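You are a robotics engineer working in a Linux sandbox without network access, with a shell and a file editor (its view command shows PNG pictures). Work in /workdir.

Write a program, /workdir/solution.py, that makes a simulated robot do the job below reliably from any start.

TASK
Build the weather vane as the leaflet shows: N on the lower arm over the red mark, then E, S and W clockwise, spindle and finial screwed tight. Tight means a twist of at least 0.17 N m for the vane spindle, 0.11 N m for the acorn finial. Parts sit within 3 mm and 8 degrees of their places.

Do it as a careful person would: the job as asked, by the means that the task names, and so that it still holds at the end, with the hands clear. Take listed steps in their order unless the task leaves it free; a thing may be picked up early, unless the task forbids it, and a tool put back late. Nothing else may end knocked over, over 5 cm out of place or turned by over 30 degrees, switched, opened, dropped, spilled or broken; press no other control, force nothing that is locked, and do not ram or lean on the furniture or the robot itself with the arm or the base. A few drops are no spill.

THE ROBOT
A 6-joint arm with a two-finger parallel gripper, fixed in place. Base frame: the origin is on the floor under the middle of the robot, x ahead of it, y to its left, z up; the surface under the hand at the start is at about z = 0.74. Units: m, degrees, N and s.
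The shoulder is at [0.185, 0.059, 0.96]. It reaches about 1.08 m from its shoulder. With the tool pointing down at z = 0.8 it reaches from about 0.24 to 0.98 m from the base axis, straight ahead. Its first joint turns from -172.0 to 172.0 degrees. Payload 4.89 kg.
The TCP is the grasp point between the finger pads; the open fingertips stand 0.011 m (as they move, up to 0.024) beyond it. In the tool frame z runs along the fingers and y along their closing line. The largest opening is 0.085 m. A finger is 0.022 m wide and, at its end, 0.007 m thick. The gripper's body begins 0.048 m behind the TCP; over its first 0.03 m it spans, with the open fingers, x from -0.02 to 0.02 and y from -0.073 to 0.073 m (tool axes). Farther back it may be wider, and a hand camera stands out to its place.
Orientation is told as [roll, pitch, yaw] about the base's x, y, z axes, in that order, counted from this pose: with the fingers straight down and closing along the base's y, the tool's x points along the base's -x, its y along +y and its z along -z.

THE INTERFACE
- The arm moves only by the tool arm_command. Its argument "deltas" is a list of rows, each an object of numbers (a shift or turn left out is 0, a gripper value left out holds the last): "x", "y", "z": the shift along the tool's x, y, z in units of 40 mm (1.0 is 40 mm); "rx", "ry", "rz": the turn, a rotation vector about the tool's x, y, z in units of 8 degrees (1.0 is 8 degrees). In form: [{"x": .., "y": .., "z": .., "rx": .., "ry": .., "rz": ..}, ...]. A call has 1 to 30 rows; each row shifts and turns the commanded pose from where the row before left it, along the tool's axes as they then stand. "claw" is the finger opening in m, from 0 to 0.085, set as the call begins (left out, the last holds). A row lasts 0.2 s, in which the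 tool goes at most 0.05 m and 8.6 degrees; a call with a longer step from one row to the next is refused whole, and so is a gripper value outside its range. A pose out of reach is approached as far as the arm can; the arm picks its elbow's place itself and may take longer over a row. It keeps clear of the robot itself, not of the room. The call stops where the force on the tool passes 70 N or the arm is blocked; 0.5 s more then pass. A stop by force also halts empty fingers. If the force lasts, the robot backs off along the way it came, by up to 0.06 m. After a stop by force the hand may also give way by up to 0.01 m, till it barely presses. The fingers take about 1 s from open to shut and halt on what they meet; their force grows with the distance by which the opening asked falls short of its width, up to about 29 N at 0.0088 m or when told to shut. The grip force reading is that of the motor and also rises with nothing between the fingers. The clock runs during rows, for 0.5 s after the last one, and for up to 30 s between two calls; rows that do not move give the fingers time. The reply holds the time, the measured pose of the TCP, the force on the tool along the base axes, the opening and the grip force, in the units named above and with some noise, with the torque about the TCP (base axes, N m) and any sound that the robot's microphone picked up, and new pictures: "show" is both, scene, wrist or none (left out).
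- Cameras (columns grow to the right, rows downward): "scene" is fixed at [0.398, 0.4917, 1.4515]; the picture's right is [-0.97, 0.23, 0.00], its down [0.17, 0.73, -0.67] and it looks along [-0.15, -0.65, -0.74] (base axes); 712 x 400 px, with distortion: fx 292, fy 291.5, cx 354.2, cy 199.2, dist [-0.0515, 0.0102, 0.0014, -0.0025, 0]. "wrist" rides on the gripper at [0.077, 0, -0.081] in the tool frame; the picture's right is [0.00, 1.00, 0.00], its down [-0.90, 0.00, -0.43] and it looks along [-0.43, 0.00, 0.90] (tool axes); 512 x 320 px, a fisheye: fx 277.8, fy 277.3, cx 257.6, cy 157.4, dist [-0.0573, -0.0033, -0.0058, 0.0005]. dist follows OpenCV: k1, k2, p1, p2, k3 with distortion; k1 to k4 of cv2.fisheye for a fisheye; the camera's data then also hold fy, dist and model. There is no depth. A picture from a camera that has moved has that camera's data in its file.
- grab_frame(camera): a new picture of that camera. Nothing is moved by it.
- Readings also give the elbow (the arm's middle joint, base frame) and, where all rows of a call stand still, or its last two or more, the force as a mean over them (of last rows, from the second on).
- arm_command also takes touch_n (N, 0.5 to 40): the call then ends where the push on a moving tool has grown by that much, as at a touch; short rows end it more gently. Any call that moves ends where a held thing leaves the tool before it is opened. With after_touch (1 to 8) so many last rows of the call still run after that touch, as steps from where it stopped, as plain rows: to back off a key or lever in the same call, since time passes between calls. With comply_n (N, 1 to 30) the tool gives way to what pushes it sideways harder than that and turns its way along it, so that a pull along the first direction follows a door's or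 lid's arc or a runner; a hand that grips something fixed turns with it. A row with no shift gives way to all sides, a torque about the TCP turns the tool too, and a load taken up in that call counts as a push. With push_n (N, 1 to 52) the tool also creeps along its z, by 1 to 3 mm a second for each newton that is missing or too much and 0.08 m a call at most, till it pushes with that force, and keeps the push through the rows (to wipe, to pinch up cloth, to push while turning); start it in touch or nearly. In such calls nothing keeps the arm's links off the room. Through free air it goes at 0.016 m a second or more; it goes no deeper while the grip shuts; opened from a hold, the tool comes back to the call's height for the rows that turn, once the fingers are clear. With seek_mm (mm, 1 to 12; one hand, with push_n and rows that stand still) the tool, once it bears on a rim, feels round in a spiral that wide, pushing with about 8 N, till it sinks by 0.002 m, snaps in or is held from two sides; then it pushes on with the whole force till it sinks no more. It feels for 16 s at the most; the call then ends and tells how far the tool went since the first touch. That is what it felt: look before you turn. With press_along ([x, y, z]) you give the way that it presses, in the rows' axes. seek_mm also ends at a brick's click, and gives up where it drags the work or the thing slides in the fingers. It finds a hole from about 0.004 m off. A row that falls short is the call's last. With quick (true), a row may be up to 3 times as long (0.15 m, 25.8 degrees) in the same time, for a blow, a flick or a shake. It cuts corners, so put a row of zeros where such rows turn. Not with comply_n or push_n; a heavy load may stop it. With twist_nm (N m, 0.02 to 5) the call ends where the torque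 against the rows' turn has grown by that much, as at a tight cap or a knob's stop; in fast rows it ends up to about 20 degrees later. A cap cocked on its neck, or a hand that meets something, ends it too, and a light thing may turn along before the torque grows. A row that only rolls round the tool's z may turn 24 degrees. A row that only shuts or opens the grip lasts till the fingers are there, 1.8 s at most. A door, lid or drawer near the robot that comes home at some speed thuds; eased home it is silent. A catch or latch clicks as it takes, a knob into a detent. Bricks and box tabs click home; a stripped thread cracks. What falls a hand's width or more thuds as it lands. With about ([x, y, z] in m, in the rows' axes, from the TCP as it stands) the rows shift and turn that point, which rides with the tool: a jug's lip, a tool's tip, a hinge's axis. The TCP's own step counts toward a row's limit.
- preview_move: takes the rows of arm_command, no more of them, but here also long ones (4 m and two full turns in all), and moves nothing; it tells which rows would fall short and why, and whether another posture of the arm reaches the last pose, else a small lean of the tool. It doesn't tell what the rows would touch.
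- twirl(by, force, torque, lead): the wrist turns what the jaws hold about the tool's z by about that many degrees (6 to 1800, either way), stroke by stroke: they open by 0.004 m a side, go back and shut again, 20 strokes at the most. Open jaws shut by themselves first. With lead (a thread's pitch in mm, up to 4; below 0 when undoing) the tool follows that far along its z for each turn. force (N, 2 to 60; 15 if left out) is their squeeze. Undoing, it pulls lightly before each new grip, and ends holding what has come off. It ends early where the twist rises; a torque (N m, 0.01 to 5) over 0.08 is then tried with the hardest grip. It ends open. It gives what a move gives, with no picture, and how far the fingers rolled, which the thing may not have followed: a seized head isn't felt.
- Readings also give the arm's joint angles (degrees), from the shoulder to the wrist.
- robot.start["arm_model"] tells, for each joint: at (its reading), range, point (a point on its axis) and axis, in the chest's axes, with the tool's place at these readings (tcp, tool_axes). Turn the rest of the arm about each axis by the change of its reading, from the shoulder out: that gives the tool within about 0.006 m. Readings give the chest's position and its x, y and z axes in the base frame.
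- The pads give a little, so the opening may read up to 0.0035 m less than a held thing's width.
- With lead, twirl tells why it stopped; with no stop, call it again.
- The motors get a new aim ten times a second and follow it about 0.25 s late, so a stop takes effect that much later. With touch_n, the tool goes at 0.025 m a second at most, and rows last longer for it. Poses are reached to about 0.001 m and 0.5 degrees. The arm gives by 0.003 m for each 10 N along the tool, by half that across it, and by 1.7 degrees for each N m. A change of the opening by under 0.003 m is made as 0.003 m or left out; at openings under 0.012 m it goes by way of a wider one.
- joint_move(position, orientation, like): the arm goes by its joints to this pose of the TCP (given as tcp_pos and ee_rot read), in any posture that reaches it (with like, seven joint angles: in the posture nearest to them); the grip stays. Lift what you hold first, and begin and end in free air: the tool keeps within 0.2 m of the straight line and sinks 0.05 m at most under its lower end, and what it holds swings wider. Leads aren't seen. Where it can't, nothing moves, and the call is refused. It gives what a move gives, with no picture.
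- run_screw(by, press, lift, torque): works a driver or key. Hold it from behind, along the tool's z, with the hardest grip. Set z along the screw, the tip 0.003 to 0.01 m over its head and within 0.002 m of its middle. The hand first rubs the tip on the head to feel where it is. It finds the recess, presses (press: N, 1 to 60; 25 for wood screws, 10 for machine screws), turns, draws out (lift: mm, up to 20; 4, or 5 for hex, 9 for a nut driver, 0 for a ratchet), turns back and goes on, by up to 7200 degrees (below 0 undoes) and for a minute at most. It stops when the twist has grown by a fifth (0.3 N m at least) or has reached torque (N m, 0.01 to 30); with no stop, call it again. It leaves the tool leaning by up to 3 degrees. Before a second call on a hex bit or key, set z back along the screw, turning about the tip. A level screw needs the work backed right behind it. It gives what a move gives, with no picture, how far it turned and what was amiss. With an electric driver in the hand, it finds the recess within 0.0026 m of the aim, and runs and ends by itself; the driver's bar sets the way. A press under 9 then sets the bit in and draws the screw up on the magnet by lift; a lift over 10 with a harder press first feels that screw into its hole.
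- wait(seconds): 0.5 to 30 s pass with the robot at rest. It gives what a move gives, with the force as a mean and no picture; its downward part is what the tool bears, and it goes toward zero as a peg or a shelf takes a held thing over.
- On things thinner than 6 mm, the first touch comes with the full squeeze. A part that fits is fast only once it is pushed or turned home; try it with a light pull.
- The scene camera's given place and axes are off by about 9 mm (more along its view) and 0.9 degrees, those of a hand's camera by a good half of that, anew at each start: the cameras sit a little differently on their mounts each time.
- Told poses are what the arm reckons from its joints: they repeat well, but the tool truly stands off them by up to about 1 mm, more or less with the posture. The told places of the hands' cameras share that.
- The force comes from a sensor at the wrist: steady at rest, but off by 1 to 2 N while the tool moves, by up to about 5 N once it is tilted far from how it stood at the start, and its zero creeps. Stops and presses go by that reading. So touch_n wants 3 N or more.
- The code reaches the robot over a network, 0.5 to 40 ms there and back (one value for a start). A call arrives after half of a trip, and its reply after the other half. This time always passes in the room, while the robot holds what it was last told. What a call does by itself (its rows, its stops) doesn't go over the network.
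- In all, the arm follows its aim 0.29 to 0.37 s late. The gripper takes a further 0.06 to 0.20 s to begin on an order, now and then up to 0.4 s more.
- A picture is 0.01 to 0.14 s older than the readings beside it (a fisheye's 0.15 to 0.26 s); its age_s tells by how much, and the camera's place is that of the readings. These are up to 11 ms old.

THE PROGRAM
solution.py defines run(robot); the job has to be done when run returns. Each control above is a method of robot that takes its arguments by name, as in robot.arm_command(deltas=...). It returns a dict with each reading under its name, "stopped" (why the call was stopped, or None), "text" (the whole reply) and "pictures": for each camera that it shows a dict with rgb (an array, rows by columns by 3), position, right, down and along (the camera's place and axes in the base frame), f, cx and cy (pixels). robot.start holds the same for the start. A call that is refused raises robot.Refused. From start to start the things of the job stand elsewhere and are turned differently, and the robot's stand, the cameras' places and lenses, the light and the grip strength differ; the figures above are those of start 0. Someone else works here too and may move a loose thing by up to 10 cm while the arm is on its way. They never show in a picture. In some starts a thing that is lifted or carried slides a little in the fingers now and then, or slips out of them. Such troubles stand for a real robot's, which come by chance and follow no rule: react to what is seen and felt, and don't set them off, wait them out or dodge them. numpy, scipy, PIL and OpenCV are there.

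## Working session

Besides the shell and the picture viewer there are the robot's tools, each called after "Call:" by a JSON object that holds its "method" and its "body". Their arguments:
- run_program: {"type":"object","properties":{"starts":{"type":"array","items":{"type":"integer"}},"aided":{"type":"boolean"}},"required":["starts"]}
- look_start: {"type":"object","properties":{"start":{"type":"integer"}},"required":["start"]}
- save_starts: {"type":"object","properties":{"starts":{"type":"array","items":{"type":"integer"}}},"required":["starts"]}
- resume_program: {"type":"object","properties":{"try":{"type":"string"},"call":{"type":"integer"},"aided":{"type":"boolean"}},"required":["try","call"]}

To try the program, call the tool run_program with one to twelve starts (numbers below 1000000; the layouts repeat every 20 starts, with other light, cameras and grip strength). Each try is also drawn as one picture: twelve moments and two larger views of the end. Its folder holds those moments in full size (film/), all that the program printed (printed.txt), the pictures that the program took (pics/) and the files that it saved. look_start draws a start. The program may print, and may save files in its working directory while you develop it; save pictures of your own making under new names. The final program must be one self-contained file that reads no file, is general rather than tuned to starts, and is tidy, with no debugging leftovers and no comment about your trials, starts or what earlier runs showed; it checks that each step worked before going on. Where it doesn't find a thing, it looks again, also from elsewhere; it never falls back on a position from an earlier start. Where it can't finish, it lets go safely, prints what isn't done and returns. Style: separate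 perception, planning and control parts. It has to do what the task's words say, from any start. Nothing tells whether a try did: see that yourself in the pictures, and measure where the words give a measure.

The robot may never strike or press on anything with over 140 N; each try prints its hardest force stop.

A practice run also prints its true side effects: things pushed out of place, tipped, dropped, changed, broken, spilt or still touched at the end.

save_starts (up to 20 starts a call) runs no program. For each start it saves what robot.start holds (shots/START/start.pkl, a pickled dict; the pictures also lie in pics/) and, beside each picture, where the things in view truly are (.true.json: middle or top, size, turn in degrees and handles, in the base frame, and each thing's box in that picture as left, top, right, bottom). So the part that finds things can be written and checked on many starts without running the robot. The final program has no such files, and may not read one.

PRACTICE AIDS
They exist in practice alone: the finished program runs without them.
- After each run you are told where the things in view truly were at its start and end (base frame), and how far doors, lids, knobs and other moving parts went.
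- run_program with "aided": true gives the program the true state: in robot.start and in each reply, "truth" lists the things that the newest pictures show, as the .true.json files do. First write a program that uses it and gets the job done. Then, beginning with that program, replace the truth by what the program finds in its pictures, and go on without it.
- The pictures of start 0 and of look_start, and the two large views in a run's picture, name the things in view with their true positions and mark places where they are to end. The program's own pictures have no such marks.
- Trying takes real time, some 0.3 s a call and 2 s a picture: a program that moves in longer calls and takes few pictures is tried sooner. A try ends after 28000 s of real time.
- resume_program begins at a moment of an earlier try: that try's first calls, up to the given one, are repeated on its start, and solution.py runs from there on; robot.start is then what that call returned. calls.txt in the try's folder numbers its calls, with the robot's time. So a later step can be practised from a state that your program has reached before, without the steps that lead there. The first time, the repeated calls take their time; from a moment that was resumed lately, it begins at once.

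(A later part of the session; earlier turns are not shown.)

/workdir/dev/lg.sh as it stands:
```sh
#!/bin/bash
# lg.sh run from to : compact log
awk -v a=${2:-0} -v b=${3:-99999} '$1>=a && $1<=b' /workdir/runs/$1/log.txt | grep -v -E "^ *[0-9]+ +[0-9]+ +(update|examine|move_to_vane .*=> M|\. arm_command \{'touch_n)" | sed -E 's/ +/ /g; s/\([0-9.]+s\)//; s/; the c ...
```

View /workdir/pics/a.png

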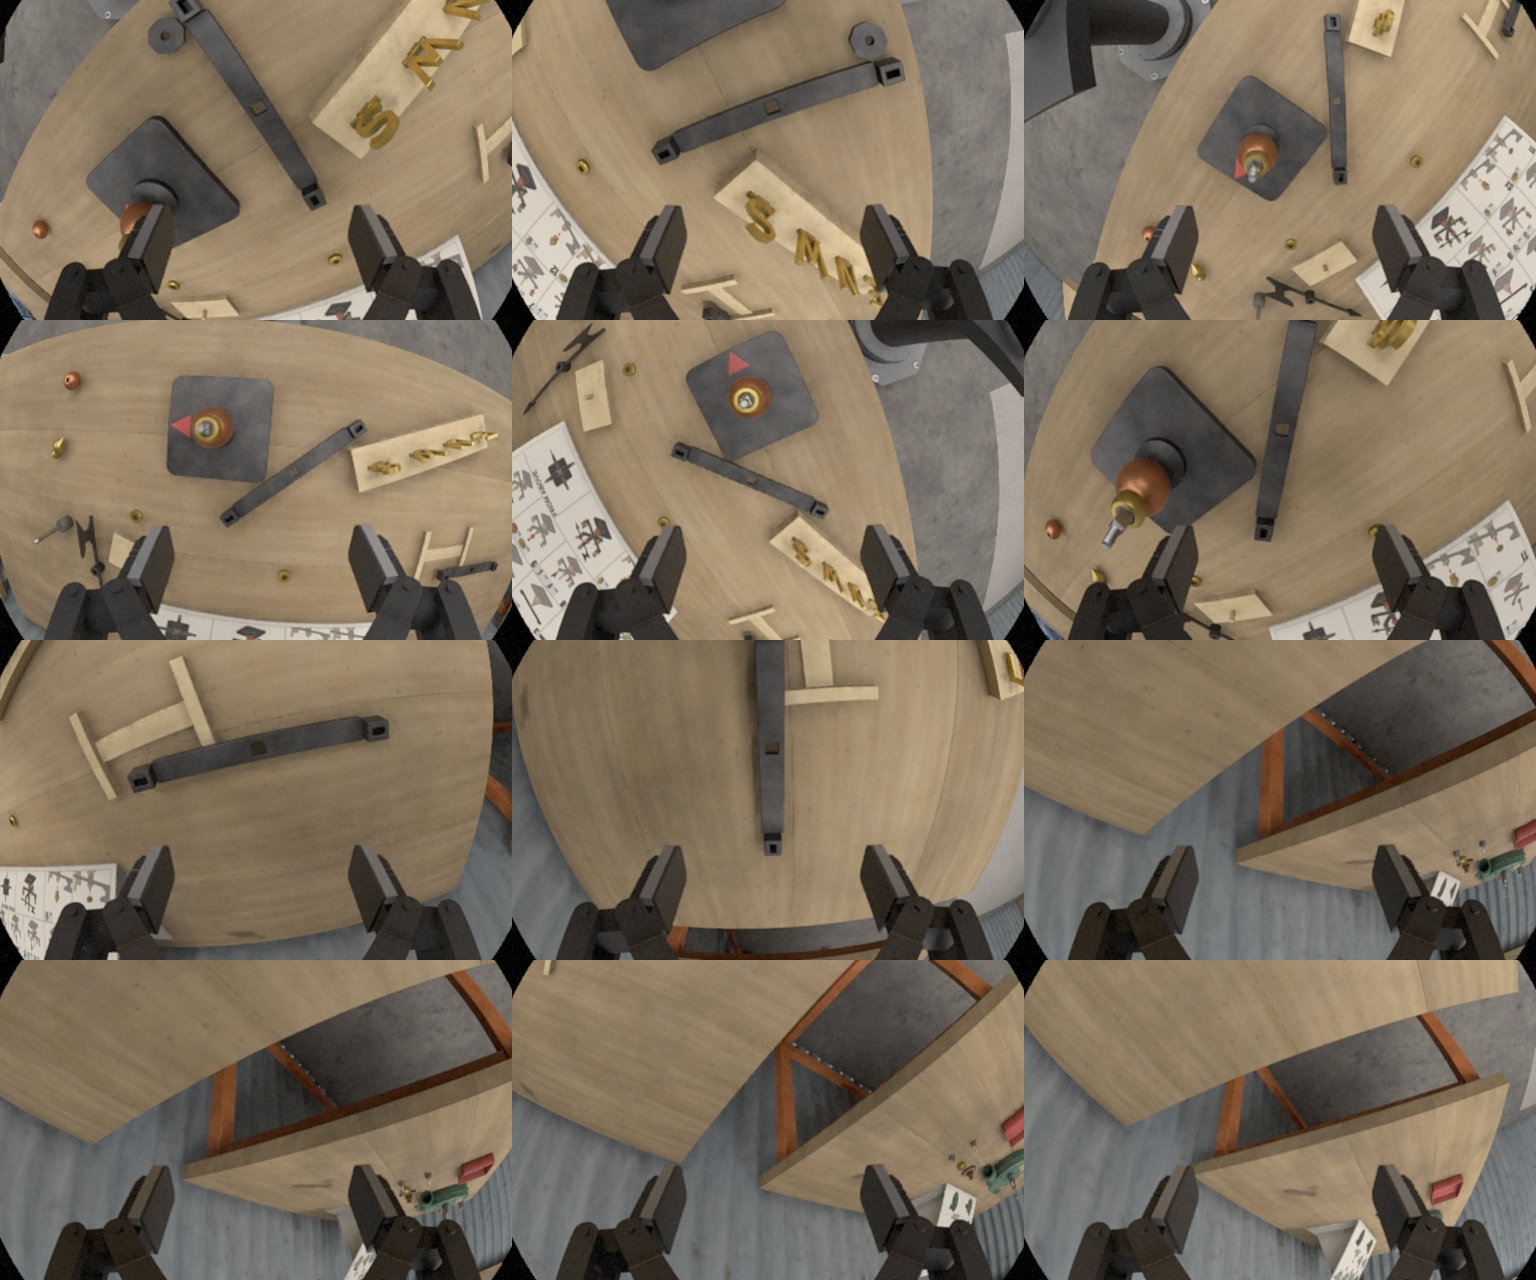

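```bash
cd /workdir; grep "PRINT\|INJECT" runs/032_start83/log.txt | cut -c1-200; dev/lg.sh 032_start83 236 275 260; sed -n 245,256p runs/032_start83/calls.txt | cut -c1-400
```

```text
  76    177 PRINT The iron skirt: the iron skirt is no longer where it was.
 244    582     INJECT DROP spindle [0.65, -0.401, 0.9767]
 252    608 PRINT The spindle: a move stopped: stopped in row 4: the force on the tool passed its limit at 78 N (the readings are from after the stop); the commanded pose is now the measured one.
 473   1248     INJECT DROP small copper ball [0.6595, -0.3787, 1.0131]
 475   1251 PRINT The small copper ball: the small copper ball left the fingers.
 600   1542     INJECT DROP vane arrow [0.4635, -0.6617, 0.9667]
 602   1544 PRINT The vane arrow: the vane arrow left the fingers.
 716   1965 PRINT The weather vane is built.
 236 561 found spindle@[330, -672, 53]y-3l0<err[0.2, 1.0, -0.5] y-133 l0>
 236 561 pick spindle@[330, -672, 53]y-3l0<err[0.2, 1.0, -0.5] y-133 l0> G(P[330.2, -672.0, 804.2]y102.4l180 w8/26 c0.0)
 238 566 last_look spindle@[330, -672, 53]y-3l0<err[0.2, 1.0, -0.5] y-133 l0> pic238 => P[0.2, 0.7, -0.0]y-0.0l0 
 240 571 feel P[330.3, -671.3, 804.2]y102.4l180 5 => True P[331.0, -671.6, 803.6]y102.2l180[-0.2, -0.4, 0.4] 
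 242 574 . {'claw': 0.0} [0.3301, -0.6709, 0.8045] w 0.008 F [-0.9, -0.4, 0.2] 
 243 576 insert spindle M(G(P[330.2, -672.0, 804.2]y102.4l180 w8/26 c0.0) -> P[666.6, -379.2, 856.0]y29.1l0 s0)
 244 582 INJECT DROP spindle [0.65, -0.401, 0.9767]
 246 585 . {'claw': 0.0} [0.65, -0.4011, 0.9769] w 0.0076 F [-0.2, -1.0, 0.4] 
 247 586 track_foot [pic247] => True [foot@[666, -379, 63]y-46l0<err[0.2, 0.8, -0.5] y-46 l0>] 
 249 588 feel P[650.2, -401.3, 924.2]y132.7l179 4 => False P[650.1, -401.9, 976.8]y132.7l180[0.6, -0.7, 0.3] 
 250 605 . {'push_n': 6, 'seek_mm': 4} [0.6496, -0.4043, 0.9777] w 0.0057 F [0.0, -0.5, 4.0] the tool went since the first touch: [-0.0002, -0.0025, 0.0011]
 252 608 . {} [0.661, -0.3933, 0.9784] w 0.0061 F [-1.6, -1.5, 6.8] stops so far: 1, the hardest at 78 N | the force on the tool passed its limit at 78 N (the readings are from after the stop)
 252 608 PRINT The spindle: a move stopped: the force on the tool passed its limit at 78 N (the readings are from after the stop)
 252 608 recover spindle
 252 608 put_back
 252 608 put_down M(G(P[661.0, -393.3, 978.4]y133.5l177 w6/24 c0.0) -> P[437.3, -437.1, 740.0]y163.4l0 s0)
 253 613 . {} [0.5339, -0.4283, 0.9375] w 0.0053 F [0.2, -0.4, 0.5] stops so far: 1, the hardest at 78 N
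 254 617 . {} [0.438, -0.439, 0.8414] w 0.0053 F [0.0, -2.6, 3.9] stops so far: 1, the hardest at 78 N
 255 619 feel P[437.3, -437.1, 800.2]y-91.6l180 3.5 => False P[437.2, -436.1, 825.3]y-91.4l180[-0.4, 0.4, -0.2] 
 256 620 . {'claw': 0.0241} [0.4373, -0.4361, 0.8255] w 0.0239 F [-0.2, 0.1, -0.6] stops so far: 1, the hardest at 78 N
 257 622 . {} [0.4377, -0.4363, 0.876] w 0.0239 F [0.2, 0.0, -0.8] stops so far: 1, the hardest at 78 N
 257 622 complete spindle
 258 628 . {'claw': 0.085} [0.436, -0.4447, 0.9254] w 0.0853 F [0.0, -0.5, -0.5] stops so far: 1, the hardest at 78 N
 260 633 . {'claw': 0.085} [0.4443, -0.437, 0.9256] w 0.0853 F [0.0, -0.2, -0.5] stops so far: 1, the hardest at 78 N
 261 634 found spindle@[440, -412, 12]y-3l90<err[0.1, 1.0, 3.0] y-7 l96>
 262 638 . {'claw': 0.085} [0.4393, -0.4191, 0.8838] w 0.0853 F [-0.1, -0.4, 0.1] stops so far: 1, the hardest at 78 N
 264 643 . {'claw': 0.085} [0.4469, -0.4109, 0.8843] w 0.0853 F [0.3, -0.6, 0.3] stops so far: 1, the hardest at 78 N
 265 644 found spindle@[439, -412, 12]y-4l90<err[-0.9, 1.0, 3.0] y-7 l96>
 265 644 move_to_vane spindle@[439, -412, 12]y-4l90<err[-0.9, 1.0, 3.0] y-7 l96> spindle => None 
 265 644 set_aside spindle@[439, -412, 12]y-4l90<err[-0.9, 1.0, 3.0] y-7 l96>
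 265 644 pick spindle@[439, -412, 12]y-4l90<err[-0.9, 1.0, 3.0] y-7 l96> G(P[438.5, -419.2, 766.0]y85.6l135 w8/26 c5.3)
 266 649 . {'claw': 0.026000000000000002} [0.437, -0.4366, 0.8184] w 0.0265 F [2.4, 0.2, -2.3] stops so far: 1, the hardest at 78 N
 267 650 last_look spindle@[439, -412, 12]y-4l90<err[-0.9, 1.0, 3.0] y-7 l96> pic267 => P[-12.5, -14.7, -0.0]y2.0l0 
 269 654 feel P[440.2, -418.6, 766.0]y87.6l135 5 => True P[440.1, -419.1, 766.3]y87.8l135[1.9, -0.3, -2.4] 
 270 656 . {'claw': 0.0} [0.4401, -0.4192, 0.7663] w 0.008 F [1.8, -0.5, -2.4] stops so far: 1, the hardest at 78 N
 271 658 . {} [0.4401, -0.4183, 0.8062] w 0.008 F [2.7, 0.0, -4.4] stops so far: 1, the hardest at 78 N
 271 658 put_down M(G(P[438.5, -419.2, 766.0]y85.6l135 w8/26 c5.3) -> P[407.3, -437.1, 740.0]y40.6l0 s0)
 272 663 . {} [0.3981, -0.4272, 0.8365] w 0.008 F [0.2, -0.3, 0.4] stops so far: 1, the hardest at 78 N
 273 666 feel P[398.2, -426.5, 796.7]y130.6l135 3.5 => False P[398.7, -427.0, 800.9]y130.7l135[0.2, -1.0, 2.7] 
 274 668 . {'claw': 0.026000000000000002} [0.3987, -0.427, 0.8009] w 0.026 F [-0.1, -0.6, 2.0] stops so far: 1, the hardest at 78 N
 275 670 . {} [0.3892, -0.4162, 0.8451] w 0.026 F [0.1, -0.9, 0.3] stops so far: 1, the hardest at 78 N
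245 583.3 s arm_command
246 584.6 s arm_command
247 585.6 s arm_command
248 586.7 s arm_command
249 587.9 s arm_command
250 605.2 s arm_command
251 606.9 s arm_command
252 608.3 s arm_command
253 612.6 s arm_command
254 616.6 s arm_command
255 618.6 s arm_command
256 619.9 s arm_command
```

```bash
cd /workdir; cat src/h_hand* src/i_scout*
```

```text
# ======================================================================================================================
# Control
# ======================================================================================================================

class Trouble(Exception):
    """A step did not go as planned; the job recovers and tries again."""


class OutOfReach(Trouble):
    """The arm could not get to a pose."""


class NoWay(Trouble):
    """The hand has no way to take a part."""


class Lost(Trouble):
    """A part is nowhere to be seen, so that trying again is of no use."""


class Hand:
    """The arm and its gripper: moves, grips, feels and takes pictures."""

    def __init__(self, robot):
        self.robot, self.load, self.held_width = robot, None, 0.0
        self.take(robot.start)

    def take(self, reply):
        self.reply, self.opening = reply, reply["width"]
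        turned = Rotation.from_euler("xyz", reply["ee_rot"], degrees=True).as_matrix()
        self.pose = Pose(reply["tcp_pos"], turned @ FINGERS_DOWN)

    @property
    def carried(self):
        """The held part where it is reckoned to be."""
        return Thing(self.load.kind, self.pose * self.load.pose) if self.load else None

    def command(self, rows, **options):
        """Sends rows; tells whether they ran to their end. Any stop that was not asked for is trouble."""
        try:
            self.take(self.robot.arm_command(deltas=rows, **options))
        except self.robot.Refused as refusal:
            raise Trouble(f"a move was refused: {refusal}")
        if self.load and self.opening < max(0.6 * self.held_width, 1.5 * MM):
            name, self.load = self.load.kind.name, None
            raise Trouble(f"the {name} left the fingers")
        if "out of reach" in self.reply["text"]:
            raise OutOfReach("a pose was out of reach")
        if self.reply["stopped"] and not {"touch_n", "push_n", "twist_nm"} & set(options):
            raise Trouble(f"a move stopped: {self.reply['stopped']}")
        return not self.reply["stopped"]

    def follow(self, way, step=None, **options):
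        """Goes through poses in rows of at most step, easing in and out; tells whether it got to the end."""
        step, spin = step or (0.024 if self.load else 0.04), 5.5 if self.load else 7.5
        way = [self.pose] + list(way)
        cost = np.cumsum([0] + [max(d / step, angle / spin, 1e-6) for d, angle in map(Pose.gap, way, way[1:])])

        def pose_at(c):
            i = min(np.searchsorted(cost, c, "right"), len(way) - 1)
            a, b, share = way[i - 1], way[i], (c - cost[i - 1]) / (cost[i] - cost[i - 1])
            return Pose(a.p + (b.p - a.p) * share, a.R @ turn(rotvec_of(a.R.T @ b.R) * share))

        legs = np.linspace(0, cost[-1], int(cost[-1] // 26) + 2)
        for begin, end in zip(legs, legs[1:]):
            count = int(np.ceil(end - begin)) + (2 if end - begin > 1 else 0)
            pace = np.minimum(np.minimum(np.arange(1, count + 1), np.arange(count, 0, -1)), 3.0)
            poses = [self.pose] + [pose_at(c) for c in begin + (end - begin) * np.cumsum(pace) / pace.sum()]
            steps = [a.inverse() * b for a, b in zip(poses, poses[1:])]
            rows = [dict(zip(("x", "y", "z", "rx", "ry", "rz"), map(float, (*s.p / 0.04, *rotvec_of(s.R) / 8))))
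                    for s in steps]
            if not self.command(rows, **options):
                return False
        return True

    def settle(self, pose):
        """Takes out what the last move left of the way to a pose."""
        for _ in range(4):
            distance, angle = self.pose.gap(pose)
            if distance < 0.6 * MM and angle < 0.5:
                break
            self.follow([pose])

    def feel(self, pose, force):
        """Goes slowly toward a pose; tells whether it got there without a touch."""
        return self.follow([pose], step=4 * MM, touch_n=force)

    def arrive(self, pose):
        """Goes to a pose exactly, unless something is touched on the way."""
        if self.follow([pose], 0.01, touch_n=4):
            self.settle(pose)

    def descend(self, z):
        """Goes straight down to a height; tells whether it got there without a touch."""
        return self.feel(self.pose.raised(z - self.pose.p[2]), 4)

    def seek(self):
        """Pushes the held part straight down and feels round; tells whether it found its hole."""
        self.command([{}] * 3, push_n=6, seek_mm=4, press_along=[float(v) for v in -self.pose.R[2]])
        return "held from two sides" in self.reply["text"]

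    def pivot(self, angle, axis):
        """Turns a little about the upright line through a point."""
        about = self.pose.inverse()(np.append(axis[:2], self.pose.p[2]))
        self.command([dict(zip(("rx", "ry", "rz"), map(float, self.pose.R[2] * angle / 8)))], about=about.tolist())

    def open(self, opening):
        self.load = None
        self.command([{}], claw=float(min(opening, MAX_OPENING)))

    def close(self):
        """Shuts the fingers; gives the width at which they halt."""
        self.command([{}], claw=0.0)
        return self.opening

    def shut(self, width, load=None, slack=5 * MM):
        """Shuts the fingers on something that should be this wide, or narrower by the slack."""
        if not max(width - slack, 1.5 * MM) < self.close() < width + 3 * MM:
            raise Trouble(f"the fingers shut to {self.opening / MM:.0f} mm, not to {width / MM:.0f} mm")
        self.load, self.held_width = load, self.opening

    def twirl(self, angle, torque, pitch):
        """Screws what stands between the fingers clockwise; gives why it stopped early, or None."""
        self.load = None
        try:
            self.take(self.robot.twirl(by=angle, force=30, torque=torque, lead=pitch))
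        except self.robot.Refused as refusal:
            raise Trouble(f"a turn was refused: {refusal}")
        return self.reply["stopped"]

    def twist(self, axis):
        """The torque on the hand about the upright line through a point."""
        return self.reply["ft_torque"][2] + np.cross(self.pose.p - axis, self.reply["contact_force"])[2]

    def resting_twist(self, axis):
        values = []
        for _ in range(4):
            self.take(self.robot.wait(seconds=0.5))
            values.append(self.twist(axis))
        return float(np.mean(values))

    def picture(self):
        self.command([{}], show="wrist")
        return Picture(self.reply["pictures"]["wrist"], self.pose, self.opening, self.carried)


class Scout:
    """Takes the hand about the table and keeps the knowledge of the bench up to date."""
    SWEEP_Z = 1.11
    FOOT_VIEWS = ((0.33, 0, -25, (0, 8)), (0.3, 80, -10, (15, 10)), (0.3, 140, -25, (-25, 8)),
                  (0.3, -70, -15, (-20, 10)), (0.3, -150, -25, (25, 8)), (0.29, -100, 10, (0, 12)),
                  (0.3, 0, 10, (10, 10)))
    HIGH_VIEWS = ((0.36, -60, -5), (0.36, 0, -15), (0.36, 60, -5))
    WIDE_VIEWS = ((0.42, 0, -15), (0.42, 70, -5), (0.42, -70, -5))
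    SLANTED_VIEWS = ((0.25, -80, 25), (0.25, 0, 25), (0.25, 80, 25))

    def __init__(self, hand, planner, bench):
        self.hand, self.planner, self.bench, self.arm = hand, planner, bench, planner.arm
        self.mount_error, self.wood = np.zeros(6), None

    def space(self):
        return Space(self.arm, self.bench.things())

    def azimuth(self, point):
        return bearing(point - self.arm.shoulder)

    def go(self, tool, opening=None):
        """Travels to a pose, clear of all that is known; empty fingers go to the opening on the way."""
        hand, options = self.hand, {} if opening is None else {"claw": float(opening)}
        way = self.planner.way(hand.pose, tool, self.space(), max(hand.opening, opening or 0.0), hand.load)
        try:
            hand.follow(way, **options)
        except OutOfReach:
            self.planner.failed.append(tool)
            raise

    def snap(self):
        picture = self.hand.picture()
        picture.mount(self.mount_error, 10)
        picture.develop(self.wood)
        return picture

    def look(self, target, views):
        """Pictures of a point, from views given as distance, yaw against the way out from the robot, and tilt."""
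        pictures = []
        for distance, yaw, tilt, *aim in views:
            opening = self.hand.opening if self.hand.load else MAX_OPENING
            tool = self.planner.view(target, distance, self.azimuth(target) + yaw, tilt, self.space(), opening, *aim)
            if tool:
                with suppress(OutOfReach):
                    self.go(tool, None if self.hand.load else opening)
                    pictures.append(self.snap())
        return pictures

    def rise(self):
        hand = self.hand
        hand.follow([self.arm.drawn_in(hand.pose.raised(max(0.0, self.SWEEP_Z - hand.pose.p[2])))])

    def sweep(self, radius):
        """Pictures from high up, all round the arm's reach."""
        hand, pictures = self.hand, []
        self.rise()
        for azimuth in sorted((-85, -62, -39, -16, 7), reverse=self.azimuth(hand.pose.p) > -39):
            place = self.arm.shoulder * (1, 1, 0) + heading(azimuth) * radius + UP * self.SWEEP_Z
            hand.follow(self.arm.glide(hand.pose, Pose(place, hand_rotation(azimuth, -12))))
            pictures.append(hand.picture())
            pictures[-1].mount(self.mount_error, 18)
        return pictures

    def get_bearings(self):
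        """Finds the table, the leaflet and the foot, and calibrates the camera on the foot."""
        bench, start, pictures = self.bench, self.hand.pose.p, []
        for radius in (0.68, 0.5, 0.78):
            pictures += self.sweep(radius)
            self.wood = wood_colour(pictures)
            if self.read_table(pictures, start) and bench.find_foot(pictures) and bench.fixed:
                break
        if not bench.foot:
            raise Trouble("the foot was not found")
        foot, close = bench.foot, self.calibrate_camera()
        for picture in pictures:
            picture.mount(self.mount_error, 10)
        self.read_table(pictures + close, start)
        self.survey(pictures + close if foot.gap(bench.foot)[0] < 0.03 else close)

    def calibrate_camera(self):
        """Looks at the foot from all sides, for the camera's mount and for the red mark; gives the pictures."""
        bench = self.bench
        for _ in range(4):
            pictures = self.look(bench.foot.p + UP * 0.012, self.FOOT_VIEWS)
            bench.face_mark(pictures)
            self.mount_error, foot, misfit = calibrate(bench.foot, pictures)
            if misfit < 0.5 and Sighting(pictures, bench.table, []).judge(Thing(MARK, foot)).contrast > 0.5:
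                bench.foot = foot
                return pictures
            self.mount_error = np.zeros(6)
            bench.find_foot(self.look(bench.foot.p, self.WIDE_VIEWS))
        raise Trouble("the camera could not be calibrated")

    def read_table(self, pictures, start):
        for picture in pictures:
            picture.develop(self.wood)
        self.bench.table, self.bench.fixed = find_table(pictures, start), []
        if self.bench.table is not None:
            self.bench.find_leaflet(pictures)
        return self.bench.table is not None

    def relocate_foot(self):
        """Looks for the foot after it has gone from its place; gives how far it went."""
        bench, foot = self.bench, self.bench.foot
        for views in (self.WIDE_VIEWS, self.HIGH_VIEWS):
            pictures = self.look(bench.foot.p, views)
            if bench.find_foot(pictures) and bench.track_foot(pictures):
                return foot.gap(bench.foot)[0]
            bench.foot = foot
        raise Trouble("the foot was lost from sight")

    def survey(self, pictures=(), distance=0.35, yaw=0.0):
        """Looks over all of the table that is in reach, and finds every loose thing anew."""
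        bench, pictures = self.bench, list(pictures)
        boards = [thing.cloud[:, :2] for thing in bench.fixed if thing.kind is LEAFLET]
        for row, radius in enumerate(np.arange(0.4, 1.0, distance / 2)):
            for azimuth in np.arange(-105, 40, np.degrees(0.62 * distance / radius))[::1 if row % 2 else -1]:
                target = np.append((self.arm.shoulder + heading(azimuth) * radius)[:2], TABLE_Z)
                if inside(bench.table, target, -0.01) and not any(inside(board, target, 0.0) for board in boards):
                    pictures += self.look(target, [(distance, yaw, -15, (0, 5))])
        if not bench.track_foot(pictures[-16:]) and self.relocate_foot() > 0.03:
            return self.survey((), distance, yaw)
        bench.find_leaflet(pictures)
        bench.update(pictures, bench.table, bench.loose + [t for t in bench.fixed if t.kind in FIXTURES])
        self.read_letters()

    def read_letters(self):
        """Tells the letters apart by looking along the rack at their faces."""
        bench = self.bench
        racks = [thing for thing in bench.fixed if thing.kind is RACK]
        if racks and any(step.kind in LETTERS and step not in bench.built for step in STEPS):
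            rack = racks[0]
            pictures = [picture for x in (-0.09, 0.0, 0.09)
                        for picture in self.look(rack.pose((x, 0, 0.045)), [self.face_on(rack)])]
            near = [t for t in bench.loose if t.kind in LETTERS and np.linalg.norm(t.middle - rack.middle) < 0.15]
            bench.update(pictures, patch(rack.middle, 0.15), near)

    def face_on(self, thing):
        across = wrap(2 * (thing.pose.yaw + 90 - self.azimuth(thing.middle))) / 2
        return 0.23, across, 25

    def examine(self, thing):
        """Looks closely at a loose part; gives it as it is found there, or None."""
        distance = max(0.22, 1.9 * thing.kind.radius)
        views = [(distance, -50, 5), (distance, 50, 5)]
        if thing.kind in LETTERS and thing.pose.lean < 20:
            views = [(0.22, self.face_on(thing)[1] + side, 22) for side in (-25, 25)]
        elif thing.kind.tone == "iron" and np.linalg.norm(thing.middle - self.bench.foot.p) < 0.09:
            views = self.SLANTED_VIEWS
        elif thing.kind.bore and thing.pose.lean > 20:
            views += self.SLANTED_VIEWS
        self.bench.update(self.look(thing.middle, views), patch(thing.middle, 0.12 + thing.kind.radius), [thing])
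        found = self.bench.nearest(thing.kind, thing.middle)
        return found if found and np.linalg.norm(found.middle - thing.middle) < 0.03 else None

    def look_around(self, point, views=HIGH_VIEWS):
        """Searches the neighbourhood of a point for whatever is missing."""
        target = np.append(point[:2], TABLE_Z)
        self.bench.update(self.look(target, views), patch(target, 0.3))

    def inspect(self, step, swivel=0):
        """Looks at a part on the vane from two sides; gives it as it is seen there, or None."""
        target = step.thing(self.bench.foot).middle
        distance = max(0.24, 2.2 * step.kind.radius)
        side = wrap(2 * (self.bench.foot.yaw + step.yaw + 90 - self.azimuth(target))) / 2
        yaws = (-75, 75) if step.kind.round else (side - 25, side + 25)
        pictures = self.look(target, [(distance, yaw + swivel, 20) for yaw in yaws])
        if not self.bench.track_foot(pictures):
            self.relocate_foot()
        return self.bench.seen_on_vane(step, pictures)
```

```bash
cd /workdir; grep "PRINT\|INJECT" runs/032_start75/log.txt | cut -c1-200; dev/lg.sh 032_start75 268 440 230
```

```text
 152    332     INJECT DROP compass arm [0.7893, -0.1171, 0.7976]
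 154    335 PRINT The compass arm: the compass arm left the fingers.
 322    883 PRINT The spindle: it is not tight yet.
 398    988 PRINT The spindle: it is not tight yet.
 552   1269     INJECT DROP letter N [0.6317, -0.0753, 0.9084]
 554   1272 PRINT The letter N: the letter N left the fingers.
 598   1359     INJECT DROP letter S [0.5786, -0.2736, 1.0642]
 600   1362 PRINT The letter S: the letter S left the fingers.
 858   1870 PRINT Stopped: the letter S was not found.
 859   1875 PRINT Not done: fit the letter S, fit the letter E, fit the letter W, fit the small copper ball, fit the small brass ring, fit the vane arrow, fit the small brass ring, fit the acorn finia
 268 819 twist [0.553, -0.277, 0.74] => 0.1261 P[543.8, -272.3, 889.5]y156.5l145[1.1, 2.1, 0.5] 
 269 820 twist [0.553, -0.277, 0.74] => 0.193 P[544.1, -271.6, 889.4]y152.0l145[-0.2, 2.1, 0.5] 
 270 820 twist [0.553, -0.277, 0.74] => 0.1395 P[544.6, -271.1, 889.3]y147.7l145[2.2, 3.4, 0.4] 
 271 821 twist [0.553, -0.277, 0.74] => 0.09694 P[545.7, -271.2, 889.6]y143.4l145[2.8, 2.4, 0.4] 
 272 822 twist [0.553, -0.277, 0.74] => 0.1559 P[545.8, -270.5, 889.3]y138.8l145[0.1, 3.4, 0.5] 
 273 823 twist [0.553, -0.277, 0.74] => 0.1082 P[546.6, -270.2, 889.3]y134.7l145[2.0, -0.3, 0.1] 
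 274 824 twist [0.553, -0.277, 0.74] => 0.1765 P[547.1, -270.0, 889.3]y130.7l145[0.5, 0.0, -0.2] 
 275 824 twist [0.553, -0.277, 0.74] => 0.195 P[547.5, -269.8, 889.2]y126.3l145[1.2, -0.7, -0.2] 
 276 825 twist [0.553, -0.277, 0.74] => 0.1296 P[548.0, -269.6, 889.2]y122.1l145[1.6, -0.3, 0.0] 
 277 826 twist [0.553, -0.277, 0.74] => 0.0508 P[548.8, -270.0, 889.3]y117.3l145[4.3, -2.8, -0.1] 
 278 827 twist [0.553, -0.277, 0.74] => 0.05416 P[549.0, -268.9, 889.4]y113.3l145[2.0, -0.1, -0.3] 
 280 830 wrench spindle
 282 838 feel P[543.3, -274.4, 889.5]y164.7l145 5 => True P[543.2, -274.9, 889.3]y164.5l145[0.8, -0.5, 0.7] 
 283 839 twist [0.553, -0.277, 0.74] => 0.05422 P[543.1, -274.8, 889.4]y164.5l145[0.7, -0.6, 0.5] 
 284 840 twist [0.553, -0.277, 0.74] => 0.04326 P[543.1, -274.8, 889.3]y164.5l145[0.7, -0.5, 0.7] 
 285 841 twist [0.553, -0.277, 0.74] => 0.0545 P[543.1, -274.9, 889.3]y164.5l145[0.6, -0.6, 0.7] 
 286 842 twist [0.553, -0.277, 0.74] => 0.0654 P[543.1, -274.8, 889.3]y164.5l145[0.6, -0.7, 0.7] 
 287 843 . {'claw': 0.0} [0.5437, -0.2734, 0.8896] w 0.0241 F [2.3, 2.8, 1.5] 
 288 844 twist [0.553, -0.277, 0.74] => 0.2377 P[543.2, -272.7, 889.6]y160.8l145[-1.0, 0.7, 1.2] 
 289 845 twist [0.553, -0.277, 0.74] => 0.1573 P[544.3, -272.8, 889.6]y156.4l145[1.6, 1.9, 0.1] 
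 290 846 twist [0.553, -0.277, 0.74] => 0.0888 P[543.8, -271.5, 889.6]y151.7l145[-1.0, 3.0, 0.4] 
 291 846 twist [0.553, -0.277, 0.74] => 0.09506 P[544.1, -270.8, 889.5]y147.5l145[0.0, 2.9, 0.3] 
 292 847 twist [0.553, -0.277, 0.74] => 0.1981 P[544.9, -270.8, 889.5]y143.4l145[-0.5, 3.2, 0.3] 
 293 848 twist [0.553, -0.277, 0.74] => 0.1568 P[546.0, -270.9, 889.5]y138.8l145[0.5, 3.0, 0.2] 
 294 849 twist [0.553, -0.277, 0.74] => 0.1265 P[546.4, -270.4, 889.5]y134.8l145[0.9, 1.2, 0.3] 
 295 850 twist [0.553, -0.277, 0.74] => 0.1127 P[546.9, -269.9, 889.8]y130.2l145[1.6, -0.7, -0.1] 
 296 851 twist [0.553, -0.277, 0.74] => 0.1299 P[546.9, -269.5, 889.8]y126.3l145[0.5, 1.1, -0.2] 
 297 852 twist [0.553, -0.277, 0.74] => 0.2473 P[547.8, -269.0, 889.5]y122.1l145[0.7, -0.6, -0.5] 
 298 852 twist [0.553, -0.277, 0.74] => 0.1066 P[548.6, -269.6, 889.8]y117.5l145[2.8, -1.8, 0.1] 
 299 853 twist [0.553, -0.277, 0.74] => 0.07839 P[548.9, -268.6, 889.6]y113.2l145[1.2, 0.4, -0.2] 
 301 857 wrench spindle
 303 864 feel P[543.3, -274.4, 889.5]y164.7l145 5 => True P[543.5, -274.5, 889.5]y164.9l145[0.6, -0.6, 0.7] 
 304 865 twist [0.553, -0.277, 0.74] => 0.04216 P[543.4, -274.4, 889.6]y164.9l145[0.6, -0.4, 0.6] 
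 305 866 twist [0.553, -0.277, 0.74] => 0.05335 P[543.4, -274.4, 889.5]y164.9l145[0.5, -0.5, 0.6] 
 306 867 twist [0.553, -0.277, 0.74] => 0.06428 P[543.4, -274.4, 889.5]y164.9l145[0.5, -0.6, 0.8] 
 307 868 twist [0.553, -0.277, 0.74] => 0.06335 P[543.4, -274.4, 889.6]y164.9l145[0.5, -0.5, 0.7] 
 308 869 . {'claw': 0.0} [0.5434, -0.2738, 0.8895] w 0.0238 F [1.3, 1.5, 0.5] 
 309 870 twist [0.553, -0.277, 0.74] => 0.2436 P[543.2, -272.8, 889.7]y160.9l145[-1.2, 1.2, 1.2] 
 310 871 twist [0.553, -0.277, 0.74] => 0.1702 P[542.9, -271.9, 889.7]y156.4l146[-2.3, 2.2, 1.2] 
 311 872 twist [0.553, -0.277, 0.74] => 0.04347 P[543.0, -271.0, 889.6]y152.1l145[-5.1, 2.8, 1.4] 
 312 872 twist [0.553, -0.277, 0.74] => 0.0441 P[544.2, -270.8, 889.9]y147.4l145[-3.4, 2.0, 0.4] 
 313 873 twist [0.553, -0.277, 0.74] => 0.1326 P[545.1, -271.0, 889.8]y143.6l145[-1.6, -0.4, 0.1] 
 314 874 twist [0.553, -0.277, 0.74] => 0.1187 P[546.0, -270.8, 890.0]y139.4l145[-0.1, -1.2, 0.5] 
 315 875 twist [0.553, -0.277, 0.74] => 0.1226 P[546.5, -270.5, 889.9]y134.9l145[1.5, -3.6, 0.1] 
 316 876 twist [0.553, -0.277, 0.74] => 0.126 P[547.1, -270.1, 889.7]y130.4l145[-1.5, -2.8, 0.0] 
 317 877 twist [0.553, -0.277, 0.74] => 0.1284 P[548.0, -270.2, 889.7]y126.1l145[-0.1, -5.9, -0.2] 
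 318 877 twist [0.553, -0.277, 0.74] => 0.2167 P[547.9, -269.6, 889.8]y122.3l145[-1.6, -3.1, -0.2] 
 319 878 twist [0.553, -0.277, 0.74] => 0.1805 P[548.2, -268.7, 889.7]y117.7l145[-2.2, -0.5, 0.2] 
 320 879 twist [0.553, -0.277, 0.74] => 0.127 P[548.6, -267.5, 889.8]y113.5l145[-2.8, -0.1, 0.0] 
 322 883 PRINT The spindle: it is not tight yet.
 322 883 recover spindle
 324 886 look_around [0.533, -0.231, 0.947]
 330 896 complete spindle
 334 908 track_foot [pic332 pic334] => True [foot@[552, -277, 62]y90l0<err[0.3, -0.9, -0.9] y90 l0>] 
 334 908 seen_on_vane spindle [pic332 pic334] => spindle@[552, -276, 167]y87l0<err[0.5, -0.2, -2.0] y-113 l0> 
 334 908 on_vane spindle => spindle@[552, -276, 167]y87l0<err[0.5, -0.2, -2.0] y-113 l0> 
 334 908 tighten spindle
 334 908 wrench spindle
 336 916 feel P[542.9, -274.3, 889.5]y164.5l145 5 => True P[543.0, -274.3, 889.0]y164.6l145[0.6, -0.7, 0.9] 
 337 917 twist [0.552, -0.277, 0.74] => 0.06396 P[543.0, -274.2, 889.0]y164.5l145[0.6, -0.6, 0.9] 
 338 918 twist [0.552, -0.277, 0.74] => 0.06376 P[543.0, -274.3, 889.0]y164.5l145[0.7, -0.6, 0.8] 
 339 919 twist [0.552, -0.277, 0.74] => 0.07522 P[543.0, -274.3, 889.0]y164.5l145[0.5, -0.7, 0.8] 
 340 920 twist [0.552, -0.277, 0.74] => 0.06462 P[543.0, -274.2, 889.0]y164.5l145[0.7, -0.7, 0.8] 
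 341 922 . {'claw': 0.0} [0.5429, -0.2736, 0.889] w 0.0238 F [1.4, 2.4, 1.1] 
 342 922 twist [0.552, -0.277, 0.74] => 0.2135 P[542.6, -272.6, 889.2]y160.8l145[-1.8, 2.5, 1.2] 
 343 923 twist [0.552, -0.277, 0.74] => 0.2361 P[542.4, -271.8, 888.9]y156.4l145[-3.1, 2.0, 0.8] 
 344 924 twist [0.552, -0.277, 0.74] => 0.172 P[542.3, -270.7, 889.2]y152.0l146[-5.3, 3.1, 1.7] 
 345 925 twist [0.552, -0.277, 0.74] => 0.0652 P[543.1, -270.1, 889.0]y147.2l145[-2.0, 2.0, 0.5] 
 346 926 twist [0.552, -0.277, 0.74] => 0.08593 P[544.4, -270.3, 889.2]y143.0l145[-1.3, 1.6, 0.3] 
 347 927 twist [0.552, -0.277, 0.74] => 0.1607 P[545.2, -269.9, 889.2]y139.2l145[0.0, -0.1, -0.2] 
 348 928 twist [0.552, -0.277, 0.74] => 0.1005 P[545.7, -269.6, 889.2]y134.9l145[1.3, 0.0, 0.2] 
 349 928 twist [0.552, -0.277, 0.74] => 0.09944 P[546.4, -269.0, 889.0]y130.2l145[-1.4, -1.4, 0.0] 
 350 929 twist [0.552, -0.277, 0.74] => 0.09465 P[547.5, -269.5, 889.2]y126.1l145[-1.1, -3.4, 0.2] 
 351 930 twist [0.552, -0.277, 0.74] => 0.1433 P[547.8, -269.0, 889.2]y121.9l145[0.1, -0.9, -0.1] 
 352 931 twist [0.552, -0.277, 0.74] => 0.1343 P[548.7, -269.3, 888.8]y117.8l145[-0.2, -3.5, 0.2] 
 353 932 twist [0.552, -0.277, 0.74] => 0.13 P[548.7, -268.3, 889.0]y113.2l145[-1.3, -2.4, -0.2] 
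 355 935 wrench spindle
 357 942 feel P[542.9, -274.3, 889.5]y164.5l145 5 => True P[543.5, -275.2, 889.4]y164.5l145[0.8, -0.7, 0.4] 
 359 944 twist [0.552, -0.277, 0.74] => 0.05615 P[542.8, -274.5, 889.4]y164.5l145[1.0, -0.9, 0.5] 
 360 945 twist [0.552, -0.277, 0.74] => 0.04519 P[542.8, -274.5, 889.4]y164.5l145[1.0, -0.8, 0.2] 
 361 946 twist [0.552, -0.277, 0.74] => 0.05639 P[542.8, -274.5, 889.4]y164.5l145[0.9, -0.9, 0.3] 
 362 947 twist [0.552, -0.277, 0.74] => 0.05568 P[542.8, -274.5, 889.4]y164.5l145[0.8, -0.8, 0.3] 
 363 949 . {'claw': 0.0} [0.5428, -0.2734, 0.8893] w 0.0238 F [3.6, 0.6, 0.3] 
 364 950 twist [0.552, -0.277, 0.74] => 0.2495 P[542.6, -272.6, 889.4]y160.7l145[1.8, 1.3, 0.7] 
 365 950 twist [0.552, -0.277, 0.74] => 0.1758 P[542.1, -271.6, 889.6]y156.3l145[-1.6, 3.2, 1.0] 
 366 951 twist [0.552, -0.277, 0.74] => 0.09177 P[542.3, -270.8, 889.6]y151.9l145[-2.1, 3.1, 0.8] 
 367 952 twist [0.552, -0.277, 0.74] => 0.123 P[542.8, -270.2, 889.9]y147.5l145[-1.8, 4.1, 0.7] 
 368 953 twist [0.552, -0.277, 0.74] => 0.03375 P[543.3, -269.4, 889.7]y143.2l145[-3.0, 4.3, 0.3] 
 369 954 twist [0.552, -0.277, 0.74] => 0.06332 P[544.3, -269.5, 889.9]y139.3l145[-1.0, 3.0, 0.2] 
 370 954 twist [0.552, -0.277, 0.74] => 0.1294 P[545.3, -269.1, 889.7]y134.7l145[-1.0, 1.2, 0.2] 
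 371 955 twist [0.552, -0.277, 0.74] => 0.1052 P[545.3, -268.2, 890.2]y130.6l145[-0.4, 2.6, -0.1] 
 372 956 twist [0.552, -0.277, 0.74] => 0.04871 P[546.7, -268.3, 890.3]y126.1l145[-2.1, -0.1, -0.2] 
 373 957 twist [0.552, -0.277, 0.74] => 0.1516 P[547.5, -268.6, 890.2]y121.9l145[-0.9, -2.9, -0.6] 
 374 958 twist [0.552, -0.277, 0.74] => 0.1714 P[548.0, -268.4, 890.0]y117.5l145[0.6, -3.8, -0.7] 
 375 959 twist [0.552, -0.277, 0.74] => 0.09647 P[548.4, -267.4, 890.1]y113.1l145[-0.9, -2.0, -0.3] 
 377 962 wrench spindle
 379 970 feel P[542.9, -274.3, 889.5]y164.5l145 5 => True P[543.0, -274.3, 889.9]y164.6l145[0.9, -0.7, 0.4] 
 380 971 twist [0.552, -0.277, 0.74] => 0.02009 P[542.9, -274.2, 890.0]y164.6l145[1.0, -0.3, 0.4] 
 381 972 twist [0.552, -0.277, 0.74] => 0.02009 P[542.9, -274.2, 890.0]y164.6l145[1.0, -0.3, 0.4] 
 382 973 twist [0.552, -0.277, 0.74] => 0.03292 P[542.9, -274.2, 890.0]y164.6l145[1.0, -0.6, 0.4] 
 383 974 twist [0.552, -0.277, 0.74] => 0.03158 P[542.9, -274.2, 890.0]y164.6l145[0.8, -0.4, 0.5] 
 384 975 . {'claw': 0.0} [0.543, -0.2735, 0.8897] w 0.0238 F [1.6, 2.0, 0.7] 
 385 976 twist [0.552, -0.277, 0.74] => 0.2067 P[543.8, -273.0, 889.8]y160.4l145[0.7, 2.4, 0.9] 
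 386 977 twist [0.552, -0.277, 0.74] => 0.23 P[543.8, -272.5, 889.7]y156.3l145[-1.6, 2.0, 0.8] 
 387 978 twist [0.552, -0.277, 0.74] => 0.1619 P[543.3, -271.4, 889.9]y151.8l145[-2.6, 3.6, 0.1] 
 388 978 twist [0.552, -0.277, 0.74] => 0.1566 P[543.2, -270.4, 889.9]y147.4l145[-1.6, 3.7, 0.3] 
 389 979 twist [0.552, -0.277, 0.74] => 0.01802 P[543.8, -269.5, 890.0]y143.1l145[-3.9, 4.8, 2.2] 
 390 980 twist [0.552, -0.277, 0.74] => 0.0624 P[544.8, -269.7, 889.9]y138.8l145[-2.7, 3.6, 0.2] 
 391 981 twist [0.552, -0.277, 0.74] => 0.1511 P[545.9, -269.5, 889.9]y134.9l145[-1.1, 1.1, 1.8] 
 392 982 twist [0.552, -0.277, 0.74] => 0.1016 P[546.4, -269.3, 889.8]y130.1l144[1.1, 0.0, 0.1] 
 393 982 twist [0.552, -0.277, 0.74] => 0.0909 P[547.3, -269.0, 889.8]y126.1l145[1.4, -0.4, -0.2] 
 394 983 twist [0.552, -0.277, 0.74] => 0.1395 P[547.8, -268.8, 889.7]y121.8l145[1.4, -0.2, 0.7] 
 395 984 twist [0.552, -0.277, 0.74] => 0.2107 P[548.7, -269.2, 889.7]y117.6l144[-0.2, -2.5, -0.1] 
 396 985 twist [0.552, -0.277, 0.74] => 0.1529 P[549.2, -269.5, 889.5]y113.6l144[-0.6, -2.7, -0.5] 
 398 988 PRINT The spindle: it is not tight yet.
 398 988 recover spindle
 400 992 look_around [0.534, -0.23, 0.946]
 406 1002 complete spindle
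 410 1014 track_foot [pic408 pic410] => True [foot@[553, -277, 62]y90l0<err[0.6, -1.4, -0.9] y90 l0>] 
 410 1014 seen_on_vane spindle [pic408 pic410] => spindle@[553, -277, 167]y90l0<err[0.6, -0.9, -1.6] y-117 l0> 
 410 1014 on_vane spindle => spindle@[553, -277, 167]y90l0<err[0.6, -0.9, -1.6] y-117 l0> 
 410 1014 tighten spindle
 410 1014 wrench spindle
 412 1022 feel P[543.2, -274.8, 889.5]y164.6l145 5 => True P[543.2, -274.9, 888.5]y164.8l145[0.8, -0.7, 0.8] 
 414 1024 twist [0.553, -0.277, 0.74] => 0.04357 P[543.1, -274.7, 889.6]y164.8l145[0.8, -0.6, 0.5] 
 415 1025 twist [0.553, -0.277, 0.74] => 0.04452 P[543.1, -274.7, 889.6]y164.8l145[0.8, -0.7, 0.5] 
 416 1026 twist [0.553, -0.277, 0.74] => 0.04478 P[543.1, -274.7, 889.6]y164.8l145[0.7, -0.7, 0.5] 
 417 1027 twist [0.553, -0.277, 0.74] => 0.05505 P[543.1, -274.7, 889.6]y164.8l145[0.6, -0.7, 0.4] 
 418 1028 . {'claw': 0.0} [0.5435, -0.2735, 0.8898] w 0.0238 F [1.4, 3.3, 1.2] 
 419 1029 twist [0.553, -0.277, 0.74] => 0.3181 P[544.4, -273.3, 889.6]y160.9l145[3.6, 2.1, 0.7] 
 420 1030 twist [0.553, -0.277, 0.74] => 0.1801 P[543.7, -272.3, 889.7]y156.4l145[1.5, 2.5, 0.1] 
 421 1031 twist [0.553, -0.277, 0.74] => 0.1746 P[543.5, -271.4, 889.6]y152.1l145[-2.6, 3.4, 0.7] 
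 422 1032 twist [0.553, -0.277, 0.74] => 0.1969 P[543.5, -270.4, 889.9]y147.7l145[-2.7, 5.7, 1.5] 
 423 1032 twist [0.553, -0.277, 0.74] => -0.03597 P[543.8, -269.6, 890.1]y143.2l145[-3.3, 7.0, 0.8] 
 424 1033 twist [0.553, -0.277, 0.74] => 0.03178 P[544.7, -269.8, 890.2]y139.1l145[-1.7, 5.2, 0.1] 
 425 1034 twist [0.553, -0.277, 0.74] => 0.1863 P[546.1, -269.5, 889.9]y135.0l145[0.0, 2.1, 0.3] 
 426 1035 twist [0.553, -0.277, 0.74] => 0.07549 P[546.7, -269.8, 890.0]y130.4l145[-0.5, 3.1, 0.0] 
 427 1036 twist [0.553, -0.277, 0.74] => 0.1375 P[547.9, -269.8, 890.1]y126.2l145[0.7, -0.6, 0.0] 
 428 1037 twist [0.553, -0.277, 0.74] => 0.1042 P[548.5, -270.2, 889.9]y121.8l145[2.7, -3.3, 0.0] 
 429 1038 twist [0.553, -0.277, 0.74] => 0.1349 P[548.5, -269.5, 889.8]y117.6l145[2.6, -1.3, 0.3] 
 430 1038 twist [0.553, -0.277, 0.74] => 0.1988 P[549.1, -268.5, 890.1]y113.2l145[-2.2, 0.2, -0.4] 
 432 1042 wrench spindle
 434 1049 feel P[543.2, -274.8, 889.5]y164.6l145 5 => True P[543.0, -274.7, 889.8]y164.2l145[0.7, -0.6, 0.7] 
 435 1050 twist [0.553, -0.277, 0.74] => 0.04449 P[542.9, -274.7, 889.9]y164.2l145[0.5, -0.6, 0.5] 
 436 1051 twist [0.553, -0.277, 0.74] => 0.05466 P[542.9, -274.7, 889.9]y164.2l145[0.8, -0.7, 0.7] 
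 437 1052 twist [0.553, -0.277, 0.74] => 0.03298 P[542.9, -274.7, 889.9]y164.2l145[0.7, -0.5, 0.4] 
 438 1053 twist [0.553, -0.277, 0.74] => 0.04395 P[542.9, -274.7, 889.9]y164.2l145[0.7, -0.6, 0.7] 
 439 1054 . {'claw': 0.0} [0.5436, -0.2738, 0.8896] w 0.0238 F [2.5, 1.3, 1.1] 
 440 1055 twist [0.553, -0.277, 0.74] => 0.2356 P[544.2, -273.5, 889.9]y160.6l145[1.1, 2.4, 0.7] 
```

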